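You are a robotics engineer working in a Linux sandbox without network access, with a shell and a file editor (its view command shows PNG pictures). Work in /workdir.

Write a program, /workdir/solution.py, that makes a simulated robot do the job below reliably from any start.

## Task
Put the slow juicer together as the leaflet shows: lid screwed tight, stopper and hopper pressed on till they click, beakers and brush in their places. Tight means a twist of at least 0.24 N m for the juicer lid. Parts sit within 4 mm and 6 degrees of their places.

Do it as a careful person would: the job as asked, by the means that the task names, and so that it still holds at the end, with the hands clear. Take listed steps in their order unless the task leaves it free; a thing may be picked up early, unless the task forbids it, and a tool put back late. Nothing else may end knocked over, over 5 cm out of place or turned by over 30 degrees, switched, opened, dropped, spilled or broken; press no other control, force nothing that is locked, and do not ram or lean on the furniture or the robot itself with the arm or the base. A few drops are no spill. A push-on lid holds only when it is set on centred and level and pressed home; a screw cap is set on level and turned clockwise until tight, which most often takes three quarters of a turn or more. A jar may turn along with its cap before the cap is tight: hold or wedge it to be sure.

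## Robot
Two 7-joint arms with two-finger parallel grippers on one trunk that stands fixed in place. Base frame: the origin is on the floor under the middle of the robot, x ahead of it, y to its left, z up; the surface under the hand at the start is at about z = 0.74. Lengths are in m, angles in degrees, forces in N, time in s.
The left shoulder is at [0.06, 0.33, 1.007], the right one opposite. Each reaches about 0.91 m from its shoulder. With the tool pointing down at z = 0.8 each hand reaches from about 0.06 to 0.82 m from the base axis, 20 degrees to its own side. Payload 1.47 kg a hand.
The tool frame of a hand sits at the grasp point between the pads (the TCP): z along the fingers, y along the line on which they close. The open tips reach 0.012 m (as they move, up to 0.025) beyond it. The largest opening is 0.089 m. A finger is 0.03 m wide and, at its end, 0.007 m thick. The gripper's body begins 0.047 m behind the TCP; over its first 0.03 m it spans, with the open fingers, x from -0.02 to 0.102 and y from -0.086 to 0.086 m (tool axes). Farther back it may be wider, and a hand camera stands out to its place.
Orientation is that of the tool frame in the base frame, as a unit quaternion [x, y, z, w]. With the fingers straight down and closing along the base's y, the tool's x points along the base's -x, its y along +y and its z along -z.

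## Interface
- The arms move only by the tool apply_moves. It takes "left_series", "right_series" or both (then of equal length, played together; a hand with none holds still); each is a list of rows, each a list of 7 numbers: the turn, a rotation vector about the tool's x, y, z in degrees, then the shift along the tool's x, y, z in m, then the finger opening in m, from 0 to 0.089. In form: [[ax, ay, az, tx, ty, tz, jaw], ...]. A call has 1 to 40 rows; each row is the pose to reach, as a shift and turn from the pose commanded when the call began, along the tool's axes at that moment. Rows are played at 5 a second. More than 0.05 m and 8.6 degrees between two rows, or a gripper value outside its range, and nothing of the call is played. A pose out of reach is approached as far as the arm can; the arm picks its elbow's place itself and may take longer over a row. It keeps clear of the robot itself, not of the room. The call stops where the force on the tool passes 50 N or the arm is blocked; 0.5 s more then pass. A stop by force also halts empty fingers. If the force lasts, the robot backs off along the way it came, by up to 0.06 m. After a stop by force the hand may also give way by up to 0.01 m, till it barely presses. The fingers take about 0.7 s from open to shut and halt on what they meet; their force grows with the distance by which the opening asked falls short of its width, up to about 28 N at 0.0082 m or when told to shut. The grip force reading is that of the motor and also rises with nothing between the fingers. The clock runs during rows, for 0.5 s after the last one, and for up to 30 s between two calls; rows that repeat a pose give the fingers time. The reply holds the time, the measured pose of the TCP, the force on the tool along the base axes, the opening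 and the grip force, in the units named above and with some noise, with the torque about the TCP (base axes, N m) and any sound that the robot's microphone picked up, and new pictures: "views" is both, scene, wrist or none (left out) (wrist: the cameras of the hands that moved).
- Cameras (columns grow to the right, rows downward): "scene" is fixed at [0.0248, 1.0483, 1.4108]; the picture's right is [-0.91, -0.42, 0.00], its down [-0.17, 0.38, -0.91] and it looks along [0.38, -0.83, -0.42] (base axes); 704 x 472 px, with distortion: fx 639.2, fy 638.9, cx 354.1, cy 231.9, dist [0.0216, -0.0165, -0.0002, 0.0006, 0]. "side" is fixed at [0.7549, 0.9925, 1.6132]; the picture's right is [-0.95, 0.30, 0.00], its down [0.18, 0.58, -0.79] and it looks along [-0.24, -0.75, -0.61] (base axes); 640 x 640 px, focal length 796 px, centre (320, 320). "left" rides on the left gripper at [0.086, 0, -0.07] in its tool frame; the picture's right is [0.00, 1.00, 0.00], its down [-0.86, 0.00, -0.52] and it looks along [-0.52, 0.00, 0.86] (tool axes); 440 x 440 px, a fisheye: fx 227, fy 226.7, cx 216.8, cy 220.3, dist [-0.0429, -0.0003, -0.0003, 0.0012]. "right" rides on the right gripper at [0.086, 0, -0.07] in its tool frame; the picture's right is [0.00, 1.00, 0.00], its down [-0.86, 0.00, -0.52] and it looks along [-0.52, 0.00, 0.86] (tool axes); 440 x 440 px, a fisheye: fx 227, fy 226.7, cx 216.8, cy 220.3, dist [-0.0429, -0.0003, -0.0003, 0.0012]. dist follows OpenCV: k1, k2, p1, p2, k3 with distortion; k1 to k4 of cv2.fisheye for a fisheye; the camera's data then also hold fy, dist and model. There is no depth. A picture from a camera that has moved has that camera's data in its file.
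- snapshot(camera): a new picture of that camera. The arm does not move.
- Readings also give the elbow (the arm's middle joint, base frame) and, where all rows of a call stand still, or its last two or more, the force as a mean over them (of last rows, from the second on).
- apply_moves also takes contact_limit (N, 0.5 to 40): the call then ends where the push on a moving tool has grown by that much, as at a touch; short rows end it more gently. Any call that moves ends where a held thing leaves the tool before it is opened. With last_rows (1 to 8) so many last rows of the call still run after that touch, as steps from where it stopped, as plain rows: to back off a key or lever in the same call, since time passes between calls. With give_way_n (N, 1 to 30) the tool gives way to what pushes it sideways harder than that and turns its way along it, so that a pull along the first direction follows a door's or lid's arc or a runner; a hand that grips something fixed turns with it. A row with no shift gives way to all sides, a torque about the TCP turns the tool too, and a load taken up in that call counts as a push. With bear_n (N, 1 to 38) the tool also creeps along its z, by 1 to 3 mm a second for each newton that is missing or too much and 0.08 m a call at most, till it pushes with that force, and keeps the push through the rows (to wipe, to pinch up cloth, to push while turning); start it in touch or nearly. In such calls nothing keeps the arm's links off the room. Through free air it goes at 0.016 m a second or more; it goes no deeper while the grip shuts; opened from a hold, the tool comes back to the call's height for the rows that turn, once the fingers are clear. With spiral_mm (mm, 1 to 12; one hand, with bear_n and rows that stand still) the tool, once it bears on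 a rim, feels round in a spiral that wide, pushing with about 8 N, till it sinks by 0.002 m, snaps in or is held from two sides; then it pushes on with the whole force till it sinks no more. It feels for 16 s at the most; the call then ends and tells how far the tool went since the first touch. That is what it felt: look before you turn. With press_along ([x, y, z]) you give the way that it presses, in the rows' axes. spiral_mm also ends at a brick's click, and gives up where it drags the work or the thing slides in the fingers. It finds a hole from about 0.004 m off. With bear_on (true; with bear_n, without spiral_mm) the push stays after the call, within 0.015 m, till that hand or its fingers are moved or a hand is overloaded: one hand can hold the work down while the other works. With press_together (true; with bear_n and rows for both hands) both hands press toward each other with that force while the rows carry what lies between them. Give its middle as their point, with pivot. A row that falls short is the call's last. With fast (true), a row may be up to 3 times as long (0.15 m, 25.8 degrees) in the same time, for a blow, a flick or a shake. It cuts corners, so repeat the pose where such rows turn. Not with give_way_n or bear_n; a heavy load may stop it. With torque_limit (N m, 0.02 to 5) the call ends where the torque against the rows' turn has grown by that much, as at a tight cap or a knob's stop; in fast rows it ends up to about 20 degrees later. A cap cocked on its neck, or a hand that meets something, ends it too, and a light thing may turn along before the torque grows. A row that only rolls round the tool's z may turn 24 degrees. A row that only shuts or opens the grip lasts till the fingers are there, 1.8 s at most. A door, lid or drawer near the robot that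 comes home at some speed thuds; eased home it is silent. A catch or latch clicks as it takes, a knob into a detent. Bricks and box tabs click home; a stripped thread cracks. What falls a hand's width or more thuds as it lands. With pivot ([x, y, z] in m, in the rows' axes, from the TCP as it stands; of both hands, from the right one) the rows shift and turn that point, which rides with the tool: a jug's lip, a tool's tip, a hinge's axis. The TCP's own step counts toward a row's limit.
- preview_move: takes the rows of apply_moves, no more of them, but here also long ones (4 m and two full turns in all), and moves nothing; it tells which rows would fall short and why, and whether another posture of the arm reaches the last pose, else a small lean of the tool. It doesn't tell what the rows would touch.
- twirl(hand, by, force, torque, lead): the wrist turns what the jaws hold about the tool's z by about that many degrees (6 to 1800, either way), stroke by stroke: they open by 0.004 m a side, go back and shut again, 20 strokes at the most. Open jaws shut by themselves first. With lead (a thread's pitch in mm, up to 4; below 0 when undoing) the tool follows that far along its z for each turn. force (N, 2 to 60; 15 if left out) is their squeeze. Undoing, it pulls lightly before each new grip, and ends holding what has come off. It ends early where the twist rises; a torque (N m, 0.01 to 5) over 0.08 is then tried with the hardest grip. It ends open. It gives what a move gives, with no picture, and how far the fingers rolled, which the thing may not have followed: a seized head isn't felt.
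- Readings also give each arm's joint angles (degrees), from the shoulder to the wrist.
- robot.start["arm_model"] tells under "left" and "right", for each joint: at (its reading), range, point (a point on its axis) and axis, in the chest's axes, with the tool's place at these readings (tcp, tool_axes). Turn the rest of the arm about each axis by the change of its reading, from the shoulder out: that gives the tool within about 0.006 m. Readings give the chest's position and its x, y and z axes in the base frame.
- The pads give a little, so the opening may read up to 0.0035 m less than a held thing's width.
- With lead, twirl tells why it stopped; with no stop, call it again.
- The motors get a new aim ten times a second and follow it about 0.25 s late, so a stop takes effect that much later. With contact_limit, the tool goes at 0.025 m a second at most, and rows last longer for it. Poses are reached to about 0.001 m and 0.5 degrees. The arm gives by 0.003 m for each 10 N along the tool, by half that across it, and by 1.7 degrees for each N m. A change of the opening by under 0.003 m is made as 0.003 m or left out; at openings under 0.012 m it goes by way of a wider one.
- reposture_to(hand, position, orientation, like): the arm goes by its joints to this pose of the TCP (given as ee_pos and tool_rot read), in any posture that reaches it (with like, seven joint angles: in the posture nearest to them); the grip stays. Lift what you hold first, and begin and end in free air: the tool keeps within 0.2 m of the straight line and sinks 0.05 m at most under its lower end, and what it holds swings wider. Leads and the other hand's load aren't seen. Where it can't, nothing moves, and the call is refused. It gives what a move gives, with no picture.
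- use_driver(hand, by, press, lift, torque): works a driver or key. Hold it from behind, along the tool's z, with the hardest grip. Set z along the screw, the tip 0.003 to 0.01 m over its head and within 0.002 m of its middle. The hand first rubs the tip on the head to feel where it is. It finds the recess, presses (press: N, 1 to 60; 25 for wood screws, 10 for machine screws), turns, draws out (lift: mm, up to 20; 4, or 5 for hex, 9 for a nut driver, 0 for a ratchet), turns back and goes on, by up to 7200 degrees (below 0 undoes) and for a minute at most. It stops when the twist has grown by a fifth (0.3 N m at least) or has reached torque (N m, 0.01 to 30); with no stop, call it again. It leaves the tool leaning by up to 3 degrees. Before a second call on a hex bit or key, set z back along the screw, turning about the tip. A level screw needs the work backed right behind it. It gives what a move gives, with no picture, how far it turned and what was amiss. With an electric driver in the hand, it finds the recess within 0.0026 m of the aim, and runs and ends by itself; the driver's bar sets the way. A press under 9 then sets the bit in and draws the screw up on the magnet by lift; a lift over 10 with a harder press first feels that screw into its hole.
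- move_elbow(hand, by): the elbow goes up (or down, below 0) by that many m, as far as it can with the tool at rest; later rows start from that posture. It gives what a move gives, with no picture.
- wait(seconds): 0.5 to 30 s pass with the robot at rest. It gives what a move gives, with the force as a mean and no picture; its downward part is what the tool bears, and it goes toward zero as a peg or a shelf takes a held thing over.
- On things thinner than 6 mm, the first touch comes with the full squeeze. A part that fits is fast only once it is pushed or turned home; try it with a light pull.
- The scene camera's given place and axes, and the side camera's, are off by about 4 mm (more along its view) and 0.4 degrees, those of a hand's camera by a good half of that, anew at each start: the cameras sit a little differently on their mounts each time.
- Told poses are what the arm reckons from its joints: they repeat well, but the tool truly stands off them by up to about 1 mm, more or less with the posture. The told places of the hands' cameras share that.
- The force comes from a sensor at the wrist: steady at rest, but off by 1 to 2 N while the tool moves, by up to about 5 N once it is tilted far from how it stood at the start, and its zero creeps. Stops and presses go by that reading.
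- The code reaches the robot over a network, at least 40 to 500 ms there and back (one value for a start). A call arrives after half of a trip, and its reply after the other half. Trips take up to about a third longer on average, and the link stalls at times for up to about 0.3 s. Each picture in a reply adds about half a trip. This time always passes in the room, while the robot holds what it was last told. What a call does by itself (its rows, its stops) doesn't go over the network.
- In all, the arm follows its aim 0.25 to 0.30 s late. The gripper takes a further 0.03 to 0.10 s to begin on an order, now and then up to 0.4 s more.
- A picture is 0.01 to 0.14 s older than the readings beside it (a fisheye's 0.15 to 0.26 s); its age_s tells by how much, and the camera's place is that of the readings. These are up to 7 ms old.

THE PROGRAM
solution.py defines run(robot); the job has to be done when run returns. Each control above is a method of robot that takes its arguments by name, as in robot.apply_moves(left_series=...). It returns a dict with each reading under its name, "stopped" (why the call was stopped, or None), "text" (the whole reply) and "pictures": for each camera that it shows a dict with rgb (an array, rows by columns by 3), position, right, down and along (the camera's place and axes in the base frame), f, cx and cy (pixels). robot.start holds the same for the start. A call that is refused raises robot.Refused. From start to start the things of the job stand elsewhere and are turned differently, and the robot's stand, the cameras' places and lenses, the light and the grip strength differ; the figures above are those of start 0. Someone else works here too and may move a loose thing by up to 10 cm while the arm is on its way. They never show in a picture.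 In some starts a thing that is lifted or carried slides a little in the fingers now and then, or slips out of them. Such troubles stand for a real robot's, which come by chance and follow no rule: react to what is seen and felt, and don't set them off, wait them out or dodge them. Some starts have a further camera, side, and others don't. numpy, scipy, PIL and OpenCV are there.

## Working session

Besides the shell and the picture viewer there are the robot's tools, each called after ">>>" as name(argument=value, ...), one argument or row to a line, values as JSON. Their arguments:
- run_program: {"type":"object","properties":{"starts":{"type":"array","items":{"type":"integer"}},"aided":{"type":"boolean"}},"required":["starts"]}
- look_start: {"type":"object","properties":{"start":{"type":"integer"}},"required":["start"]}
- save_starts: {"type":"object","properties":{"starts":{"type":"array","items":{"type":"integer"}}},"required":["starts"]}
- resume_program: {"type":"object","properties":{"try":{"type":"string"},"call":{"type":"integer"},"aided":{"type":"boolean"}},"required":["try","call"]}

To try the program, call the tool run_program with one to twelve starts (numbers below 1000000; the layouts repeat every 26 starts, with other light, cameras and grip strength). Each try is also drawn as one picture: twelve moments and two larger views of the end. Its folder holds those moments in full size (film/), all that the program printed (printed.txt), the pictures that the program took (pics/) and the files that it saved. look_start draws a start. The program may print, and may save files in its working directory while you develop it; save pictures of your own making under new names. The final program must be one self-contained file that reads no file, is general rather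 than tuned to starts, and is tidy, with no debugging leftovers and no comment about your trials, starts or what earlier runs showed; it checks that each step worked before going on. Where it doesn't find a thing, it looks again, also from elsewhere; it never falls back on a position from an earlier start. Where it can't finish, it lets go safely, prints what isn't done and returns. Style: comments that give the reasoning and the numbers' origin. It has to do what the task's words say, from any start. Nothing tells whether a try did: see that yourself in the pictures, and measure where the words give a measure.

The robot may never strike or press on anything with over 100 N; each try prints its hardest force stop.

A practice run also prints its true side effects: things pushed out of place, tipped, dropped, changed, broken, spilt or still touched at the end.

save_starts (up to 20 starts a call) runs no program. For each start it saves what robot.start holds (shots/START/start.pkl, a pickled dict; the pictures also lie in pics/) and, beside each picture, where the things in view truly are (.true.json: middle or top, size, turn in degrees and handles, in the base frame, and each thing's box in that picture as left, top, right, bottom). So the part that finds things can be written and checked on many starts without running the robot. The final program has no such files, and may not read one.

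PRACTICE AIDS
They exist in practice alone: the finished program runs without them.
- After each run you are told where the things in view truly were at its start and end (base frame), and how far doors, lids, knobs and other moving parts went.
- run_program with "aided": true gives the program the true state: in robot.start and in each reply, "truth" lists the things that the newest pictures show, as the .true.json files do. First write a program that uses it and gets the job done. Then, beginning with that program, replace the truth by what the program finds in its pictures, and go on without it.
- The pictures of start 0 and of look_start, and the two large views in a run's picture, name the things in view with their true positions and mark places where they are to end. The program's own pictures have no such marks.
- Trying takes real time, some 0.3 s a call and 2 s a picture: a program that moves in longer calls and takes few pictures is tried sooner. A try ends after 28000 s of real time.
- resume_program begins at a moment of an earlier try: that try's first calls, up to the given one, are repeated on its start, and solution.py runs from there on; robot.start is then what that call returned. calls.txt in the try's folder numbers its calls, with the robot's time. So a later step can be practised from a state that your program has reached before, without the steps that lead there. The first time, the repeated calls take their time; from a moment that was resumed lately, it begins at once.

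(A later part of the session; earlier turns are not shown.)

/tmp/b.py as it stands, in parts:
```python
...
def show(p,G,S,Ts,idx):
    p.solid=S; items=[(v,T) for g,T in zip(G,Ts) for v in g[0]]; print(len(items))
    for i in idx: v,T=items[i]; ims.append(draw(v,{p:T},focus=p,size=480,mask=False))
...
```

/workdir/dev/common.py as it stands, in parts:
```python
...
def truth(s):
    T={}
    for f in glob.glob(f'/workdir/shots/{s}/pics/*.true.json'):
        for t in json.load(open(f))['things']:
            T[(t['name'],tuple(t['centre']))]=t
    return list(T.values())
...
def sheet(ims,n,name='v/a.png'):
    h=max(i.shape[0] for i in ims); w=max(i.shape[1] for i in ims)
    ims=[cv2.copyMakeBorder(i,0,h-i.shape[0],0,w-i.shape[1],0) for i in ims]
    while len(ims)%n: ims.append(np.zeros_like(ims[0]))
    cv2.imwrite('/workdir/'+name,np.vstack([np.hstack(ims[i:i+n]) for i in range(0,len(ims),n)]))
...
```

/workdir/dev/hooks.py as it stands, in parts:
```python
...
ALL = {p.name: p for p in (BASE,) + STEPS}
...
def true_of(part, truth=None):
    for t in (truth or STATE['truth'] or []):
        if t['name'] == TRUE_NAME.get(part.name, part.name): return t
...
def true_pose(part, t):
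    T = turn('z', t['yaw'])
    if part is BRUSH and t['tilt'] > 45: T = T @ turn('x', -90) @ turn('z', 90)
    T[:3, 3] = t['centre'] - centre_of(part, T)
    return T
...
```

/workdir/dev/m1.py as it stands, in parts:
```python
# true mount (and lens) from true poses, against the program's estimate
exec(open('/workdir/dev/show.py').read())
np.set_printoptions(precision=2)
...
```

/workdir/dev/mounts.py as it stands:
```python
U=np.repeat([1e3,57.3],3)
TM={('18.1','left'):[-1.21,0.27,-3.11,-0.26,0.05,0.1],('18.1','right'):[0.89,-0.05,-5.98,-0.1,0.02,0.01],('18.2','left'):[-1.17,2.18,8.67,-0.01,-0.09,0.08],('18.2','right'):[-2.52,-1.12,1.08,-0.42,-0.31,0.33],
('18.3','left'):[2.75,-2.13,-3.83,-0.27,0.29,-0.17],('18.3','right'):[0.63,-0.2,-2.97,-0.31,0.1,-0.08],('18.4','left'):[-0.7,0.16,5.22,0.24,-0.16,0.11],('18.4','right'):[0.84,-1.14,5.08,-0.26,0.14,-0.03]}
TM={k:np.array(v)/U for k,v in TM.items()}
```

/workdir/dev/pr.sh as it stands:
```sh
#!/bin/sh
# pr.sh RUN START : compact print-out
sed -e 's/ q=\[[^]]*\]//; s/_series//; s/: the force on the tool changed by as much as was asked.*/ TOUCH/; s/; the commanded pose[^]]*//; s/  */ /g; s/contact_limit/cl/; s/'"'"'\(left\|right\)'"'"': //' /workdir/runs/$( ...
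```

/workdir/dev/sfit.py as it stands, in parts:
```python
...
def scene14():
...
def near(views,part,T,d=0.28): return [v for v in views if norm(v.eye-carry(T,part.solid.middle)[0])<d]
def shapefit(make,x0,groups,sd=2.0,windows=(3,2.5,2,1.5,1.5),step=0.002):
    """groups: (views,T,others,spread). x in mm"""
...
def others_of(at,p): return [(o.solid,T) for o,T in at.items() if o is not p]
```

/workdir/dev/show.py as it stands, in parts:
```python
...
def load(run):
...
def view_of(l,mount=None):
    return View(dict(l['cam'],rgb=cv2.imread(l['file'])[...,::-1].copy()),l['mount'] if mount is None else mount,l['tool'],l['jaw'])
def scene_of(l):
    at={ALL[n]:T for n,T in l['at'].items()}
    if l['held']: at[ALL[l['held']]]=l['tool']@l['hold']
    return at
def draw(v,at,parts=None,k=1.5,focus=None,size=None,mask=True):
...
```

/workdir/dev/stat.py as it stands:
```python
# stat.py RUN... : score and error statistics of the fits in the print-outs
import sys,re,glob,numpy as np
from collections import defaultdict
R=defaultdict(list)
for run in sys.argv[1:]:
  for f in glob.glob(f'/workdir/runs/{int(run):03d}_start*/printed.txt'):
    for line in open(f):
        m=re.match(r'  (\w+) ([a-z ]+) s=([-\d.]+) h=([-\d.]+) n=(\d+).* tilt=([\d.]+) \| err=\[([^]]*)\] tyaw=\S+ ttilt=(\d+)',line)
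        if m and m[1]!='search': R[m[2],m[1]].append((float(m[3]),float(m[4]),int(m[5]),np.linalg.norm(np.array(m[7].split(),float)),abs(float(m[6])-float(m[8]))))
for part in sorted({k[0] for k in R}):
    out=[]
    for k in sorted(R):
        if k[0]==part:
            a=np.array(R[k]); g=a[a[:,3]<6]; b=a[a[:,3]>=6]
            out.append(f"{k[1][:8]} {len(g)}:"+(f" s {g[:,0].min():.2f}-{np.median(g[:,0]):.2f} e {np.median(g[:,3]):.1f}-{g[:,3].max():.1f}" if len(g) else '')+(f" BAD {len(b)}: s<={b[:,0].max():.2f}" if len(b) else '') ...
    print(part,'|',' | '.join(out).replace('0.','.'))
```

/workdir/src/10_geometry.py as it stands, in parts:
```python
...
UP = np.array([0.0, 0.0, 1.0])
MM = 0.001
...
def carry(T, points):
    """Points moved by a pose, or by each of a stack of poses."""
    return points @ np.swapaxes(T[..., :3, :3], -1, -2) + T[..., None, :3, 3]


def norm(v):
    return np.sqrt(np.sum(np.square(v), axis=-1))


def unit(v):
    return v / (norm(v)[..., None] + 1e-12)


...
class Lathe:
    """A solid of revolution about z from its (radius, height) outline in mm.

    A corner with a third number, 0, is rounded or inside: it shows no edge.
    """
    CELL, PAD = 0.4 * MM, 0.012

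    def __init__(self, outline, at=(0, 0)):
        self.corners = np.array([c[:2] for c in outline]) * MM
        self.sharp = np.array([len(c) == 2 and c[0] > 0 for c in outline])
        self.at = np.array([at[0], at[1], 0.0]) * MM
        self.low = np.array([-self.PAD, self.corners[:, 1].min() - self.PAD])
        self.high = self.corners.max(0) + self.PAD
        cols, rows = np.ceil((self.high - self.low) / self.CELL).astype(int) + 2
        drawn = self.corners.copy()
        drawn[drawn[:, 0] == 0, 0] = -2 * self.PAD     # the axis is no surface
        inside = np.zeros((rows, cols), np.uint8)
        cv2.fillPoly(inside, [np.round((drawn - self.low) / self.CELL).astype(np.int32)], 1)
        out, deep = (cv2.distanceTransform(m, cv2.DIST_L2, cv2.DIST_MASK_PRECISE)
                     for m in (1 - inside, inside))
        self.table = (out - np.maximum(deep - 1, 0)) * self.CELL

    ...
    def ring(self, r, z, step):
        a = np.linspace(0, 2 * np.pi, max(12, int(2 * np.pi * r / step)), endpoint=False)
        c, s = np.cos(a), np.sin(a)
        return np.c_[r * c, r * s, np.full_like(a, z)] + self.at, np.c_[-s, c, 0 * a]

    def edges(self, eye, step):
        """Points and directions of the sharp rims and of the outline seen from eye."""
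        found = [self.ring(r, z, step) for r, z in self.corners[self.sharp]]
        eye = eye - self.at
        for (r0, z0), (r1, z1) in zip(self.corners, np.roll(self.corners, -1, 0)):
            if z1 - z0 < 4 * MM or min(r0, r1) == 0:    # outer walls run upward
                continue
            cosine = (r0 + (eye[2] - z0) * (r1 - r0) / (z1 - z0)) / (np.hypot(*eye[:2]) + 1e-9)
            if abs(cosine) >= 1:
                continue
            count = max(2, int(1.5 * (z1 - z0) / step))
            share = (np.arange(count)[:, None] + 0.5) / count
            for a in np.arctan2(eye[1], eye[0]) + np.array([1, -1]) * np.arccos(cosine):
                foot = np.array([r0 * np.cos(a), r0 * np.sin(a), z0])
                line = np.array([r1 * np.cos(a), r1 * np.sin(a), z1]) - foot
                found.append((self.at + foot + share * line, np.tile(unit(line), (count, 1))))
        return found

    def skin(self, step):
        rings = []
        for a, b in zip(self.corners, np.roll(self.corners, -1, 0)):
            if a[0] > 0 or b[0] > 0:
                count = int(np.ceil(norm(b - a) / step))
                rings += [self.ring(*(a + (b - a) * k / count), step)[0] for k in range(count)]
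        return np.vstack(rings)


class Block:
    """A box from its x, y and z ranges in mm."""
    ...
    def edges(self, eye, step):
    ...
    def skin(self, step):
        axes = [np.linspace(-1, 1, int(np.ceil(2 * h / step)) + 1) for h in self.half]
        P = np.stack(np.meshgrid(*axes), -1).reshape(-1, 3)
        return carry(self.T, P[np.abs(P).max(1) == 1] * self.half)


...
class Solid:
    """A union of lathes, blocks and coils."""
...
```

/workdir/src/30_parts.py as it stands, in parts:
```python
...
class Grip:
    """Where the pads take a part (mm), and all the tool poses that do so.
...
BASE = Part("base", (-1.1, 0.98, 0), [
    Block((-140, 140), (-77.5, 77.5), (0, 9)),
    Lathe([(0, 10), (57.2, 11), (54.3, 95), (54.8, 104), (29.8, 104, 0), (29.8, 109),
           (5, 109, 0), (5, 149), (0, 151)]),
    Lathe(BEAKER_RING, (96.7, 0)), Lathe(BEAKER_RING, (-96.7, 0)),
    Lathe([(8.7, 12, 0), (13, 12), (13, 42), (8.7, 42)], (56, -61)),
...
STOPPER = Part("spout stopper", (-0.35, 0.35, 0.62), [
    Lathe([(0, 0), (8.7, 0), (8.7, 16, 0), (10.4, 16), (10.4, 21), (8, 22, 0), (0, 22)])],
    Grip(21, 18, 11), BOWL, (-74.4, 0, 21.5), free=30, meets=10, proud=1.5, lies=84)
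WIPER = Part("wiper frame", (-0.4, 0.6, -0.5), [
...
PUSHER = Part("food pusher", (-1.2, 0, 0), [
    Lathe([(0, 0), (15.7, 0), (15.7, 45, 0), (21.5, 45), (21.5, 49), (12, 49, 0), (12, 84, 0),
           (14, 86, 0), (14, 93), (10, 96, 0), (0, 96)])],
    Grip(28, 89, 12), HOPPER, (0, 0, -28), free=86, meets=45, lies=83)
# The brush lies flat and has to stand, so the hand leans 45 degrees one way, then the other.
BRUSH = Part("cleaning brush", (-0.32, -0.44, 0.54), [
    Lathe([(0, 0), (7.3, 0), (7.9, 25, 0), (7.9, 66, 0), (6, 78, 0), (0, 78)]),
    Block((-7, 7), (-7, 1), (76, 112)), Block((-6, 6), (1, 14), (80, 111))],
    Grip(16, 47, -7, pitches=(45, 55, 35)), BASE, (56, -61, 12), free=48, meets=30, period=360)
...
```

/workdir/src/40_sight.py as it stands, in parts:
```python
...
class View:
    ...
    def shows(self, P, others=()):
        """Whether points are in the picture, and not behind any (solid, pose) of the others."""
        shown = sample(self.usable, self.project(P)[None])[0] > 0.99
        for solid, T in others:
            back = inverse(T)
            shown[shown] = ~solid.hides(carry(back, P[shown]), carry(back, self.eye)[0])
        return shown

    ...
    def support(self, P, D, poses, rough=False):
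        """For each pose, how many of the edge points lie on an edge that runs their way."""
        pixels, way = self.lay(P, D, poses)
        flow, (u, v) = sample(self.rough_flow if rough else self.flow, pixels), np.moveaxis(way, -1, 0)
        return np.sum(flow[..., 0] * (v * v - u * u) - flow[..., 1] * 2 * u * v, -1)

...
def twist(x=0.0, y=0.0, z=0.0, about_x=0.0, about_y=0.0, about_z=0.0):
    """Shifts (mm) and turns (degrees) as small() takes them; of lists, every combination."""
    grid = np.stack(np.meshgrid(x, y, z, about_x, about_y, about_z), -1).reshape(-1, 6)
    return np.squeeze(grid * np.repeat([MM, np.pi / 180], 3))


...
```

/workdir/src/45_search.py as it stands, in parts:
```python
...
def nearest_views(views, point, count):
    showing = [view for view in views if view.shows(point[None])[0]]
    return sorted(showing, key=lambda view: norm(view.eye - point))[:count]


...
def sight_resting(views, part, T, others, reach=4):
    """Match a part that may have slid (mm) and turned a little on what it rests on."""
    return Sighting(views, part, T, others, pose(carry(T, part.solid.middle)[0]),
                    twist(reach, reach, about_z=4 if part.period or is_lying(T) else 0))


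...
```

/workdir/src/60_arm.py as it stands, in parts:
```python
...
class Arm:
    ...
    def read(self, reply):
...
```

```bash
cd /workdir
cat dev/sfit.py; cat > dev/zoom.py <<'EOF'
# zoom.py PART run:i ... : the part with its true outline
exec(open('/workdir/dev/show.py').read())
p=[q for n,q in ALL.items() if sys.argv[1] in n][0]; ims=[]
for a in sys.argv[2:]:
    run,i=a.split(':'); L=load(run)
    for k in ([k for k,l in enumerate(L) if l['held']==p.name] if i=='held' else [int(i)]):
        l=L[k]; at=scene_of(l); t=true_of(p,l['truth'])
        if t and t['tilt']<3: at[p]=true_pose(p,t)
        im=draw(view_of(l),at,[p],focus=p,size=330); cv2.putText(im,f"{run}:{k} #{l['n']} tilt {t and t['tilt']}",(4,16),0,0.5,(0,255,0)); ims.append(im)
sheet(ims,min(4,len(ims)))
EOF
python dev/zoom.py stopper 18.3:held 18.4:-1 18.4:-2; dev/pr.sh 18 3 | grep -A14 '#538 ' | cut -c1-170
```

```text
exec(open('/workdir/dev/show.py').read())
def old_views(run='006'):
    out=[]
    for p in loadpics(run):
        side=p['name'].split('_')[1]; p.setdefault('fy',p['f'])
        Rc=np.c_[p['right'],p['down'],p['along']]; Rt=Rc@np.array([[0,1,0],[-.856,0,-.516],[-.516,0,.856]])
        v=View(p,np.zeros(6),pose(p['position']-Rt@CAMERA_AT,Rt),OPEN); v.side=side; v.name=p['name']; out.append(v)
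    return out
def scene14():
    views=old_views(); tr=truth(14); at={}
    for p in ALL.values():
        at[p]=T=true_pose(p,true_of(p,tr))
        if p is not BRUSH: T[2,3]=TABLE
    try: mounts=pickle.load(open('/workdir/v/m14.pkl','rb'))
    except Exception:
        mounts={s:calibrate([v for v in views if v.side==s],np.zeros(6),[(p.solid,T) for p,T in at.items()]) for s in ('left','right') if any(v.side==s for v in views)}; pickle.dump(mounts,open('/workdir/v/m14.pkl','wb'))
    for v in views: v.remount(mounts[v.side])
    return views,at
def near(views,part,T,d=0.28): return [v for v in views if norm(v.eye-carry(T,part.solid.middle)[0])<d]
def shapefit(make,x0,groups,sd=2.0,windows=(3,2.5,2,1.5,1.5),step=0.002):
    """groups: (views,T,others,spread). x in mm"""
    x0=np.array(x0,float); n=len(x0); x=np.zeros(n+6*len(groups)); spread=np.concatenate([np.broadcast_to(sd,n)]+[g[3] for g in groups])
    raw=lambda S,eye:[np.vstack(a) for a in zip(*[e for pc in S for e in pc.edges(eye,step)])]
    for w in windows:
        pcs=make(*(x0+x[:n])); S=Solid(*pcs); dp=[make(*(x0+x[:n]+1e-3*np.eye(n)[k])) for k in range(n)]
        H=np.diag(1/(spread+1e-9)**2); b=H@x; tot=[0,0,0]
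        for gi,(views,T0,others,_) in enumerate(groups):
            sl=slice(n+6*gi,n+6*gi+6); T=T0@small(x[sl])
            for v in views:
                eye=carry(inverse(T),v.eye)[0]; P,D=raw(pcs,eye)
                k=(S.distance(P)>-0.0005)&~S.hides(P,eye); k[k]=v.shows(carry(T,P[k]),others)
                if k.sum()<5: continue
                px,nr,wt=v.match(P[k],D[k],T,w); f=lambda P,T:np.sum((v.project(carry(T,P[k]))-px)*nr,1)
                r=f(P,T); J=np.zeros((len(r),len(x)))
                for j in range(n):
                    Q=raw(dp[j],eye)[0]
                    if len(Q)==len(P): J[:,j]=(f(Q,T)-r)/1e-3
                for j in range(6): J[:,sl.start+j]=(f(P,T0@small(x[sl]+1e-6*np.eye(6)[j]))-r)/1e-6
                wt=wt/(1+(r/(0.4*w))**2); H+=J.T@(J*wt[:,None]); b+=J.T@(wt*r); tot=np.add(tot,[wt@r**2,wt.sum(),len(r)])
        x-=np.linalg.solve(H,b)
    print('x',(x0+x[:n]).round(2).tolist()); print('sd',np.sqrt(np.diag(np.linalg.inv(H)))[:n].round(2).tolist(),'rms %.2f w %.2f'%(np.sqrt(tot[0]/tot[1]),tot[1]/tot[2]))
    return Solid(*make(*(x0+x[:n]))),[g[1]@small(x[n+6*i:n+6*i+6]) for i,g in enumerate(groups)]
def others_of(at,p): return [(o.solid,T) for o,T in at.items() if o is not p]
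 #538 t=1162.3 wait l p=[430.1 34.9 931.4] F=[0.4, -0.9, -0.8] M=[0.14, 0.07, 0.02] w=20.5 {} 
 see_held spout stopper s=0.69 h=0.38 n=28 c=[429.6 35.7 905.7] yaw=7.4 tilt=31.4 | err=[-0.4 -0.3 -5.3] tyaw=-63.0 ttilt=0 d=5.0
 confirm juicing bowl s=0.66 h=0.36 n=185 c=[448.6 -37.7 876. ] yaw=-80.2 tilt=0.0 | err=[-0.4 -0.7 0. ] tyaw=-80.0 ttilt=0
 #540 t=1168.4 repos l p=[428. 46.6 982.5] F=[0.2, -0.7, -1.1] M=[0.02, 0.04, -0.03] w=20.5 {} 
 #541 t=1169.6 repos l p=[427.1 46.9 931.9] F=[-0.1, -0.4, -1.1] M=[-0.01, 0.0, 0.02] w=20.5 {} 
 #542 t=1171.0 wait l p=[428. 46.8 931.9] F=[0.0, -0.5, -1.0] M=[0.0, 0.02, 0.0] w=20.5 {} 
 see_held spout stopper s=0.60 h=0.41 n=27 c=[426.3 31.1 910.9] yaw=174.3 tilt=0.3 | err=[-0.7 -4.9 -4.1] tyaw=107.0 ttilt=31 d=1.9
 confirm juicing bowl s=0.80 h=0.45 n=425 c=[447.6 -38. 876. ] yaw=-80.2 tilt=0.0 | err=[-1.4 -1. 0. ] tyaw=-80.0 ttilt=0
 #544 t=1172.6 apply l p=[427.1 47.9 921.5] F=[0.4, -0.3, -0.9] M=[0.0, 0.06, -0.02] w=20.5 {1} 
 #545 t=1173.7 apply l p=[427.1 48.1 915.5] F=[0.5, -0.4, -0.9] M=[0.01, 0.08, -0.03] w=20.5 {1, 'cl': 4} 
 #546 t=1176.2 apply l p=[427.5 47.8 905.1] F=[0.5, -0.6, -0.8] M=[0.03, 0.07, -0.04] w=20.5 {11, 'cl': 4} ["stopped in row 8 (left hand) TOUCH
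 #547 t=1177.5 wait l p=[427.7 47.9 905.3] F=[0.5, -0.6, -0.8] M=[0.03, 0.07, -0.04] w=20.5 {} 
 see_held spout stopper s=0.68 h=0.33 n=27 c=[425.6 32.4 884.1] yaw=174.1 tilt=0.6 | err=[-1.4 -4.6 -3.9] tyaw=108.0 ttilt=31 d=0.4
 #549 t=1179.9 apply l p=[427.8 48.2 897.9] F=[-1.7, 1.3, 4.5] M=[-0.03, 0.09, -0.06] w=20.5 {5, 'bear_n': 4} 
 #550 t=1181.6 apply l p=[427.8 48.1 898.1] F=[0.3, -0.6, -1.1] M=[0.01, 0.05, -0.01] w=40.9 {1} 
```

View /workdir/v/a.png

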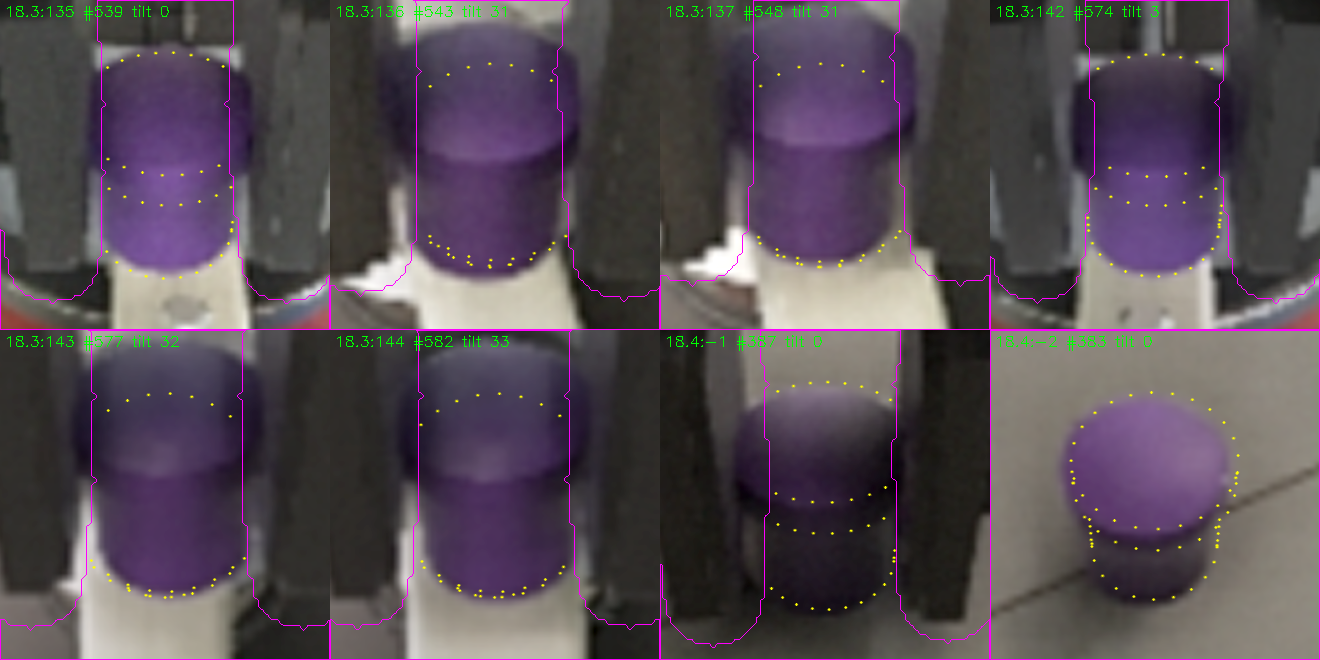

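```bash
cd /workdir && cat > dev/ed.py <<'EOF'
def sub(f,a,b,n=1):
    import glob
    f=glob.glob(f'/workdir/src/{f}*')[0] if f[:2].isdigit() else '/workdir/'+f
    s=open(f).read(); assert s.count(a)>=1,(f,a); assert n==0 or s.count(a)==n,(f,a,s.count(a)); open(f,'w').write(s.replace(a,b))
def span(f,a,z,b):
    """replace from the start of a up to (not including) z"""
    import glob
    f=glob.glob(f'/workdir/src/{f}*')[0] if f[:2].isdigit() else '/workdir/'+f
    s=open(f).read(); assert s.count(a)==1,(f,a,s.count(a)); i=s.index(a); j=s.index(z,i+1) if z else len(s); open(f,'w').write(s[:i]+b+s[j:])
EOF
python - <<'EOF'
exec(open('/workdir/dev/ed.py').read())
sub('10','A corner with a third number, 0, is rounded or inside: it shows no edge.','A corner with a third number, 0, is rounded or inside: it shows only as an outline.')
sub('10','''        self.at = np.array([at[0], at[1], 0.0]) * MM
''','''        self.walls = np.roll(self.corners, -1, 0) - self.corners
        self.at = np.array([at[0], at[1], 0.0]) * MM
''')
span('10','''        found = [self.ring(r, z, step) for r, z in self.corners[self.sharp]]''','''    def skin(self, step):''','''        def faces(wall, P):
            normals = unit((P - self.at) * [1, 1, 0]) * wall[1] - UP * wall[0]
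            return np.sum(normals * (eye - P), 1) > 0

        found, (x, y, height) = [], eye - self.at
        for (r, z), sharp, before, wall in zip(self.corners, self.sharp,
                                               np.roll(self.walls, 1, 0), self.walls):
            if sharp or r > 0 and before[0] * wall[1] > before[1] * wall[0]:
                P, D = self.ring(r, z, step)
                shown = sharp | (faces(before, P) != faces(wall, P))
                found.append((P[shown], D[shown]))
            count = round(1.5 * norm(wall) / step)
            if wall[1] <= 0 or not count:                   # outer walls run upward
                continue
            cosine = (r + (height - z) * wall[0] / wall[1]) / (np.hypot(x, y) + 1e-9)
            for side in (1, -1) if abs(cosine) < 1 else ():
                a = np.arctan2(y, x) + side * np.arccos(cosine)
                out = np.array([np.cos(a), np.sin(a), 0])
                line, share = out * wall[0] + UP * wall[1], (np.arange(count)[:, None] + 0.5) / count
                found.append((self.at + out * r + UP * z + share * line, np.tile(unit(line), (count, 1))))
        return found

''')
sub('30','''(8.7, 16, 0), (10.4, 16), (10.4, 21), (8, 22, 0), (0, 22)])]''','''(8.7, 14.3, 0), (10, 15.6, 0), (10.4, 17, 0), (9.8, 18.7, 0), (8, 20.2, 0),
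           (5, 21.4, 0), (0, 22)])]''')
EOF
cat > dev/gal.py <<'EOF'
# gal.py part... : closest views of parts, fitted, without and with outline
exec(open('/workdir/dev/sfit.py').read())
views,at=scene14(); ims=[]
for n in sys.argv[1:]:
    p=[q for k,q in ALL.items() if n in k][0]; c=carry(at[p],p.solid.middle)[0]; oth=others_of(at,p)
    vs=[v for v in nearest_views(views,c,12) if v.shows(carry(at[p],p.solid.points),oth).mean()>0.9]
    T=sight_resting(vs[:6],p,at[p],oth,1).T
    low=min(vs[:7],key=lambda v:unit(v.eye-c)[2]+3*norm(v.eye-c)); hi=[v for v in vs if v is not low][0]
    for v in (low,hi):
        ims+=[draw(v,{**at,p:T},[],focus=p,size=330,mask=False),draw(v,{**at,p:T},[p],focus=p,size=330,mask=False)]
        P,D=v.edges(p.solid,T,oth); cv2.putText(ims[-1],f"{v.support(P,D,T[None])[0]/len(P):.2f}",(4,16),0,0.5,(0,255,0))
sheet(ims,4)
EOF
python dev/gal.py stopper pusher lid auger
```

```text
(no output)
```

View /workdir/v/a.png

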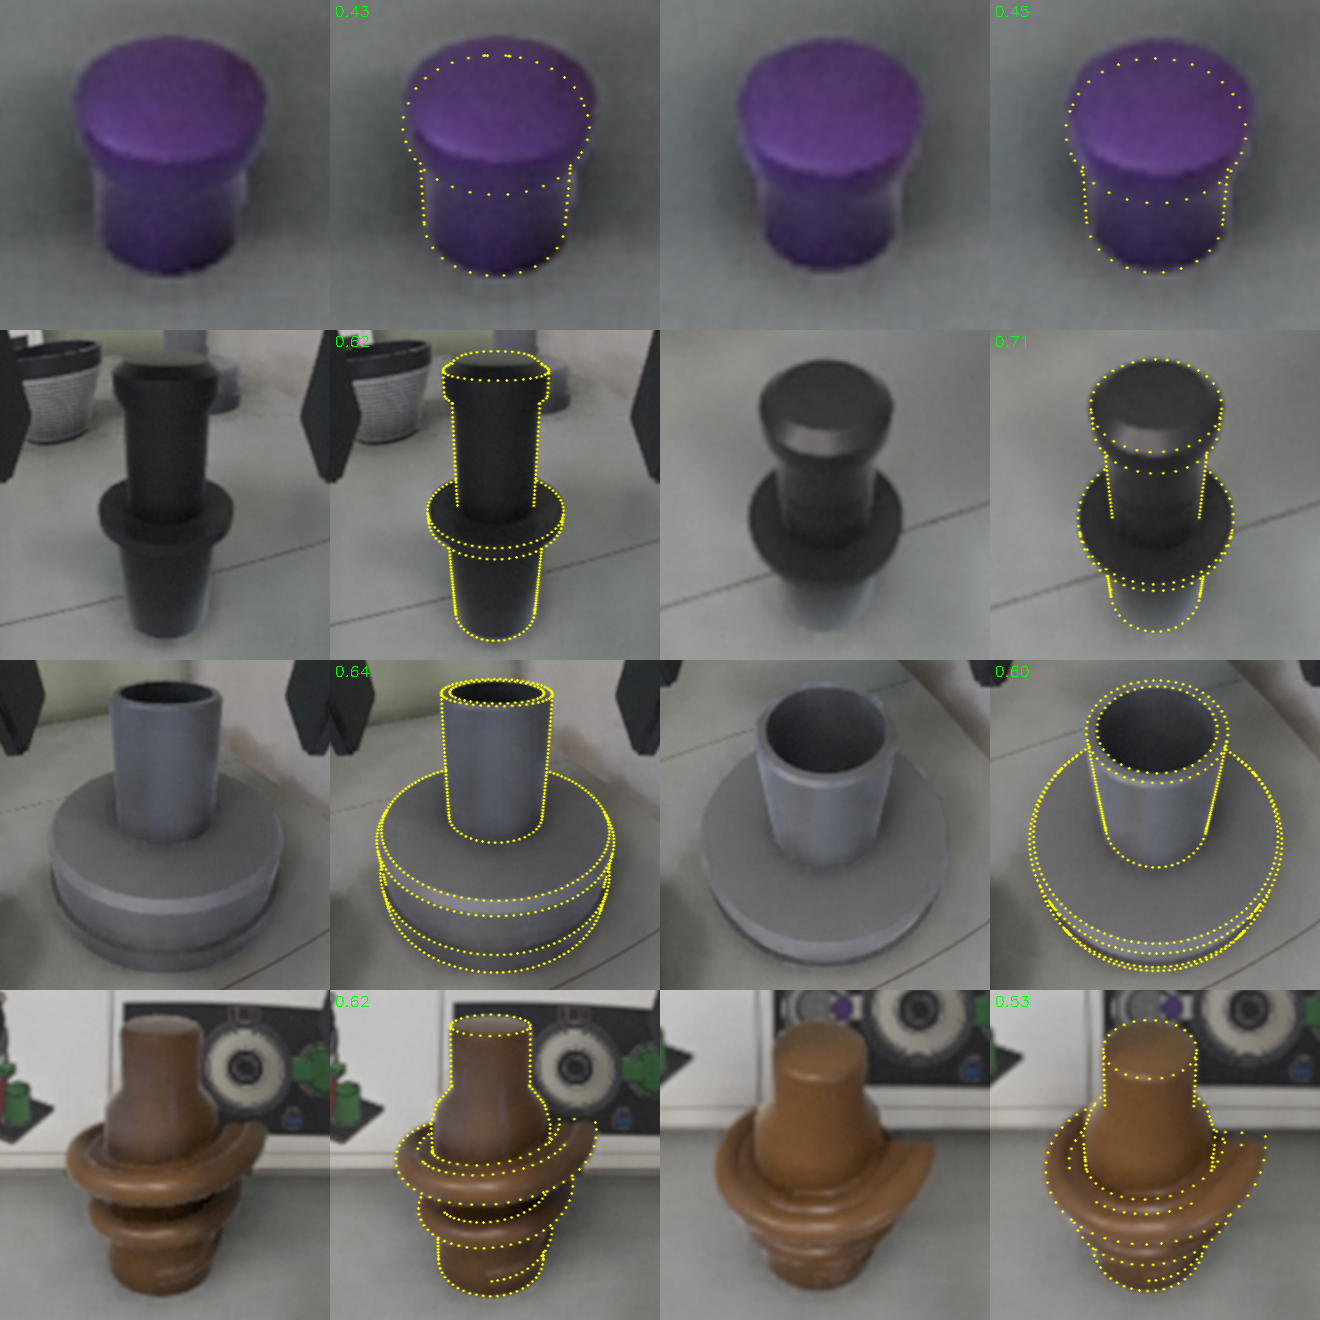

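```bash
cd /workdir && cat > dev/s2.py <<'EOF'
exec(open('/workdir/dev/sfit.py').read()); exec(open('/workdir/dev/mounts.py').read())
views,at=scene14()
def groups_for(p,runs,d=0.25,spin=0):
    G=[(near(views,p,at[p],d),sight_resting(near(views,p,at[p],d),p,at[p],others_of(at,p),1).T,others_of(at,p),twist(1,1,about_z=spin))]
    for run in runs:
        B={}
        for l in load(run):
            t=true_of(p,l['truth'])
            if t and l['file'] and l['held']!=p.name and t['tilt']<1 and norm(l['cam']['position']-t['centre'])<d: B.setdefault(tuple(t['centre']),[]).append((l,t))
        for b in B.values():
            l,t=b[0]; G.append(([view_of(l,TM.get((run,l['side']))) for l,_ in b[:5]],true_pose(p,t),others_of(scene_of(l),p),twist(.6,.6,.4,about_z=spin)))
    return G
EOF
cat > /tmp/a.py <<'EOF'
exec(open('/workdir/dev/s2.py').read())
mk=lambda r,z0,R,z1,z2,rt,h:[Lathe([(0,0),(r,0),(r,z0,0),(R,z1,0),(R,z2),(rt,h,0),(0,h)])]
x0=[8.7,14,10.4,16,20,5,22]; STOPPER.solid=Solid(*mk(*x0))
shapefit(mk,x0,groups_for(STOPPER,['14','18.3','18.4']),[1,2,1,2,2,2,0.1])
mk=lambda r,z0,R,z1,r2,z2,r3,z3,z4,r4:[Lathe([(0, 0), (r, 0), (r, z0, 0), (R, z0), (R, z1), (r2, z1, 0), (r2, z2, 0),(r3, z3, 0), (r3, z4), (r4, 96, 0), (0, 96)])]
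shapefit(mk,[15.7,45,21.5,49,12,83,14,87,93,10],groups_for(PUSHER,['16']))
EOF
python /tmp/a.py; python dev/gal.py hopper sieve brush bowl
```

```text
x [8.82, 14.0, 10.32, 17.24, 21.16, 5.0, 22.0]
sd [0.03, 2.0, 0.02, 0.19, 0.08, 2.0, 0.1] rms 0.39 w 0.64
x [15.16, 46.06, 21.26, 49.82, 11.57, 81.66, 14.13, 87.23, 92.8, 10.9]
sd [0.05, 0.14, 0.05, 0.1, 0.05, 0.37, 0.05, 0.33, 0.08, 0.18] rms 0.41 w 0.58
```

View /workdir/v/a.png

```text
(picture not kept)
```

```bash
cd /workdir && python - <<'EOF'
exec(open('/workdir/dev/ed.py').read())
span('30','''    Lathe([(0, 0), (8.7, 0), (8.7, 14.3, 0)''','''    Grip(21, 18''','''    Lathe([(0, 0), (8.8, 0), (8.8, 14, 0), (10.3, 17, 0), (10.3, 21), (5, 22, 0), (0, 22)])],
''')
span('30','''    Lathe([(0, 0), (15.7, 0)''','''    Grip(28, 89''','''    Lathe([(0, 0), (15.3, 0), (15.3, 46, 0), (21.3, 46), (21.3, 50), (11.6, 50, 0), (11.6, 82, 0),
           (14.1, 87, 0), (14.1, 92.8), (11, 96, 0), (0, 96)])],
''')
EOF
cat > /tmp/a.py <<'EOF'
exec(open('/workdir/dev/s2.py').read())
print([t for t in truth(0) if 'brush' in t['name'] or 'base' in t['name']])
def mk(X,Y,h,R0,R1,z1,R2,z2,r3,z3,bx,ri,ro,hr,sx,sy,si,so,sh,px,py,pz,fi,fo,f0,f1,fz,zb):
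    ring=[(ri, h-1, 0), (ro, h-1, 0), (ro, hr), (ri, hr)]
    return [Block((-X, X), (-Y, Y), (zb, h)),
    Lathe([(0, h-1), (R0, h+.6), (R1, z1), (R2, z2), (r3, z2, 0), (r3, z3),(5, z3, 0), (5, 149), (0, 151)]),
    Lathe(ring, (bx, 0)), Lathe(ring, (-bx, 0)),
    Lathe([(si, h, 0), (so, h+.6), (so, sh), (si, sh)], (sx, sy)),
    Block((-px, px), (46.5, py), (h, pz)),
    Block((-fo, -fi), (f0, f1), (pz, fz)), Block((fi, fo), (f0, f1), (pz, fz))]
G=groups_for(BASE,['18.1','18.2','18.4'],0.33,0.5)
S,Ts=shapefit(mk,[140,77.5,11,57.2,54.3,95,54.8,104,29.8,109,96.7,31,34,16.5,56,-61,8.7,13,42,17.5,72,110,7.8,17,57.5,73,134,0],G,step=0.003)
BASE.solid=S; at[BASE]=Ts[0]
vs=nearest_views(views,carry(at[BASE],S.middle)[0],12)
ims=[draw(v,at,[BASE],focus=BASE,size=520,mask=False) for v in vs[1:10:3]]
mk=lambda r0,r1,z1,r2,z2,r3,hx,y0,y1,z0,bx,y2,b0,b1:[Lathe([(0, 0), (r0, 0), (r1, z1, 0), (r2, z2, 0), (r3, 78, 0), (0, 78)]),Block((-hx, hx), (y0, y1), (z0, 112)), Block((-bx, bx), (y1, y2), (b0, b1))]
S,Ts=shapefit(mk,[7.3,7.9,25,7.9,60,5,6,-5,1,76,5,14,80,111],groups_for(BRUSH,['18.1','18.4','14'],0.33,0)[:1],1.5)
BRUSH.solid=S; at[BRUSH]=Ts[0]
ims+=[draw(v,at,[BRUSH],focus=BRUSH,size=520,mask=False) for v in nearest_views(views,carry(at[BRUSH],S.middle)[0],3)]
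sheet(ims,3)
EOF
python /tmp/a.py
```

```text
[{'name': 'juicer base', 'centre': [0.579, -0.039, 0.815], 'size': [0.28, 0.155, 0.151], 'yaw': -92.0, 'tilt': 0, 'foot_top_z': [0.74, 0.891], 'box': [40, 205, 162, 318]}, {'name': 'cleaning brush', 'centre': [0.445, 0.012, 0.748], 'size': [0.016, 0.023, 0.112], 'yaw': 20.0, 'tilt': 90, 'foot_top_z': [0.74, 0.756], 'box': [77, 165, 126, 195]}]
x [139.23, 76.64, 9.97, 56.86, 53.82, 95.64, 54.53, 104.03, 29.8, 109.2, 96.14, 30.95, 34.05, 17.65, 56.0, -60.31, 8.86, 12.67, 39.84, 17.28, 72.14, 108.69, 7.98, 16.86, 57.4, 72.96, 133.95, -1.68]
sd [0.03, 0.03, 0.04, 0.05, 0.06, 0.11, 0.03, 0.07, 0.03, 0.09, 0.03, 0.03, 0.03, 0.05, 0.06, 0.06, 0.09, 0.05, 0.11, 0.07, 0.09, 0.22, 0.05, 0.05, 0.07, 0.1, 0.14, 0.08] rms 0.44 w 0.57
x [6.69, 7.76, 24.34, 7.81, 61.08, 6.6, 6.64, -5.67, 2.39, 76.0, 4.85, 13.63, 80.18, 110.09]
sd [0.09, 0.07, 1.36, 0.08, 1.26, 0.16, 0.13, 0.11, 0.09, 1.5, 0.1, 0.09, 0.11, 0.13] rms 0.48 w 0.56
```

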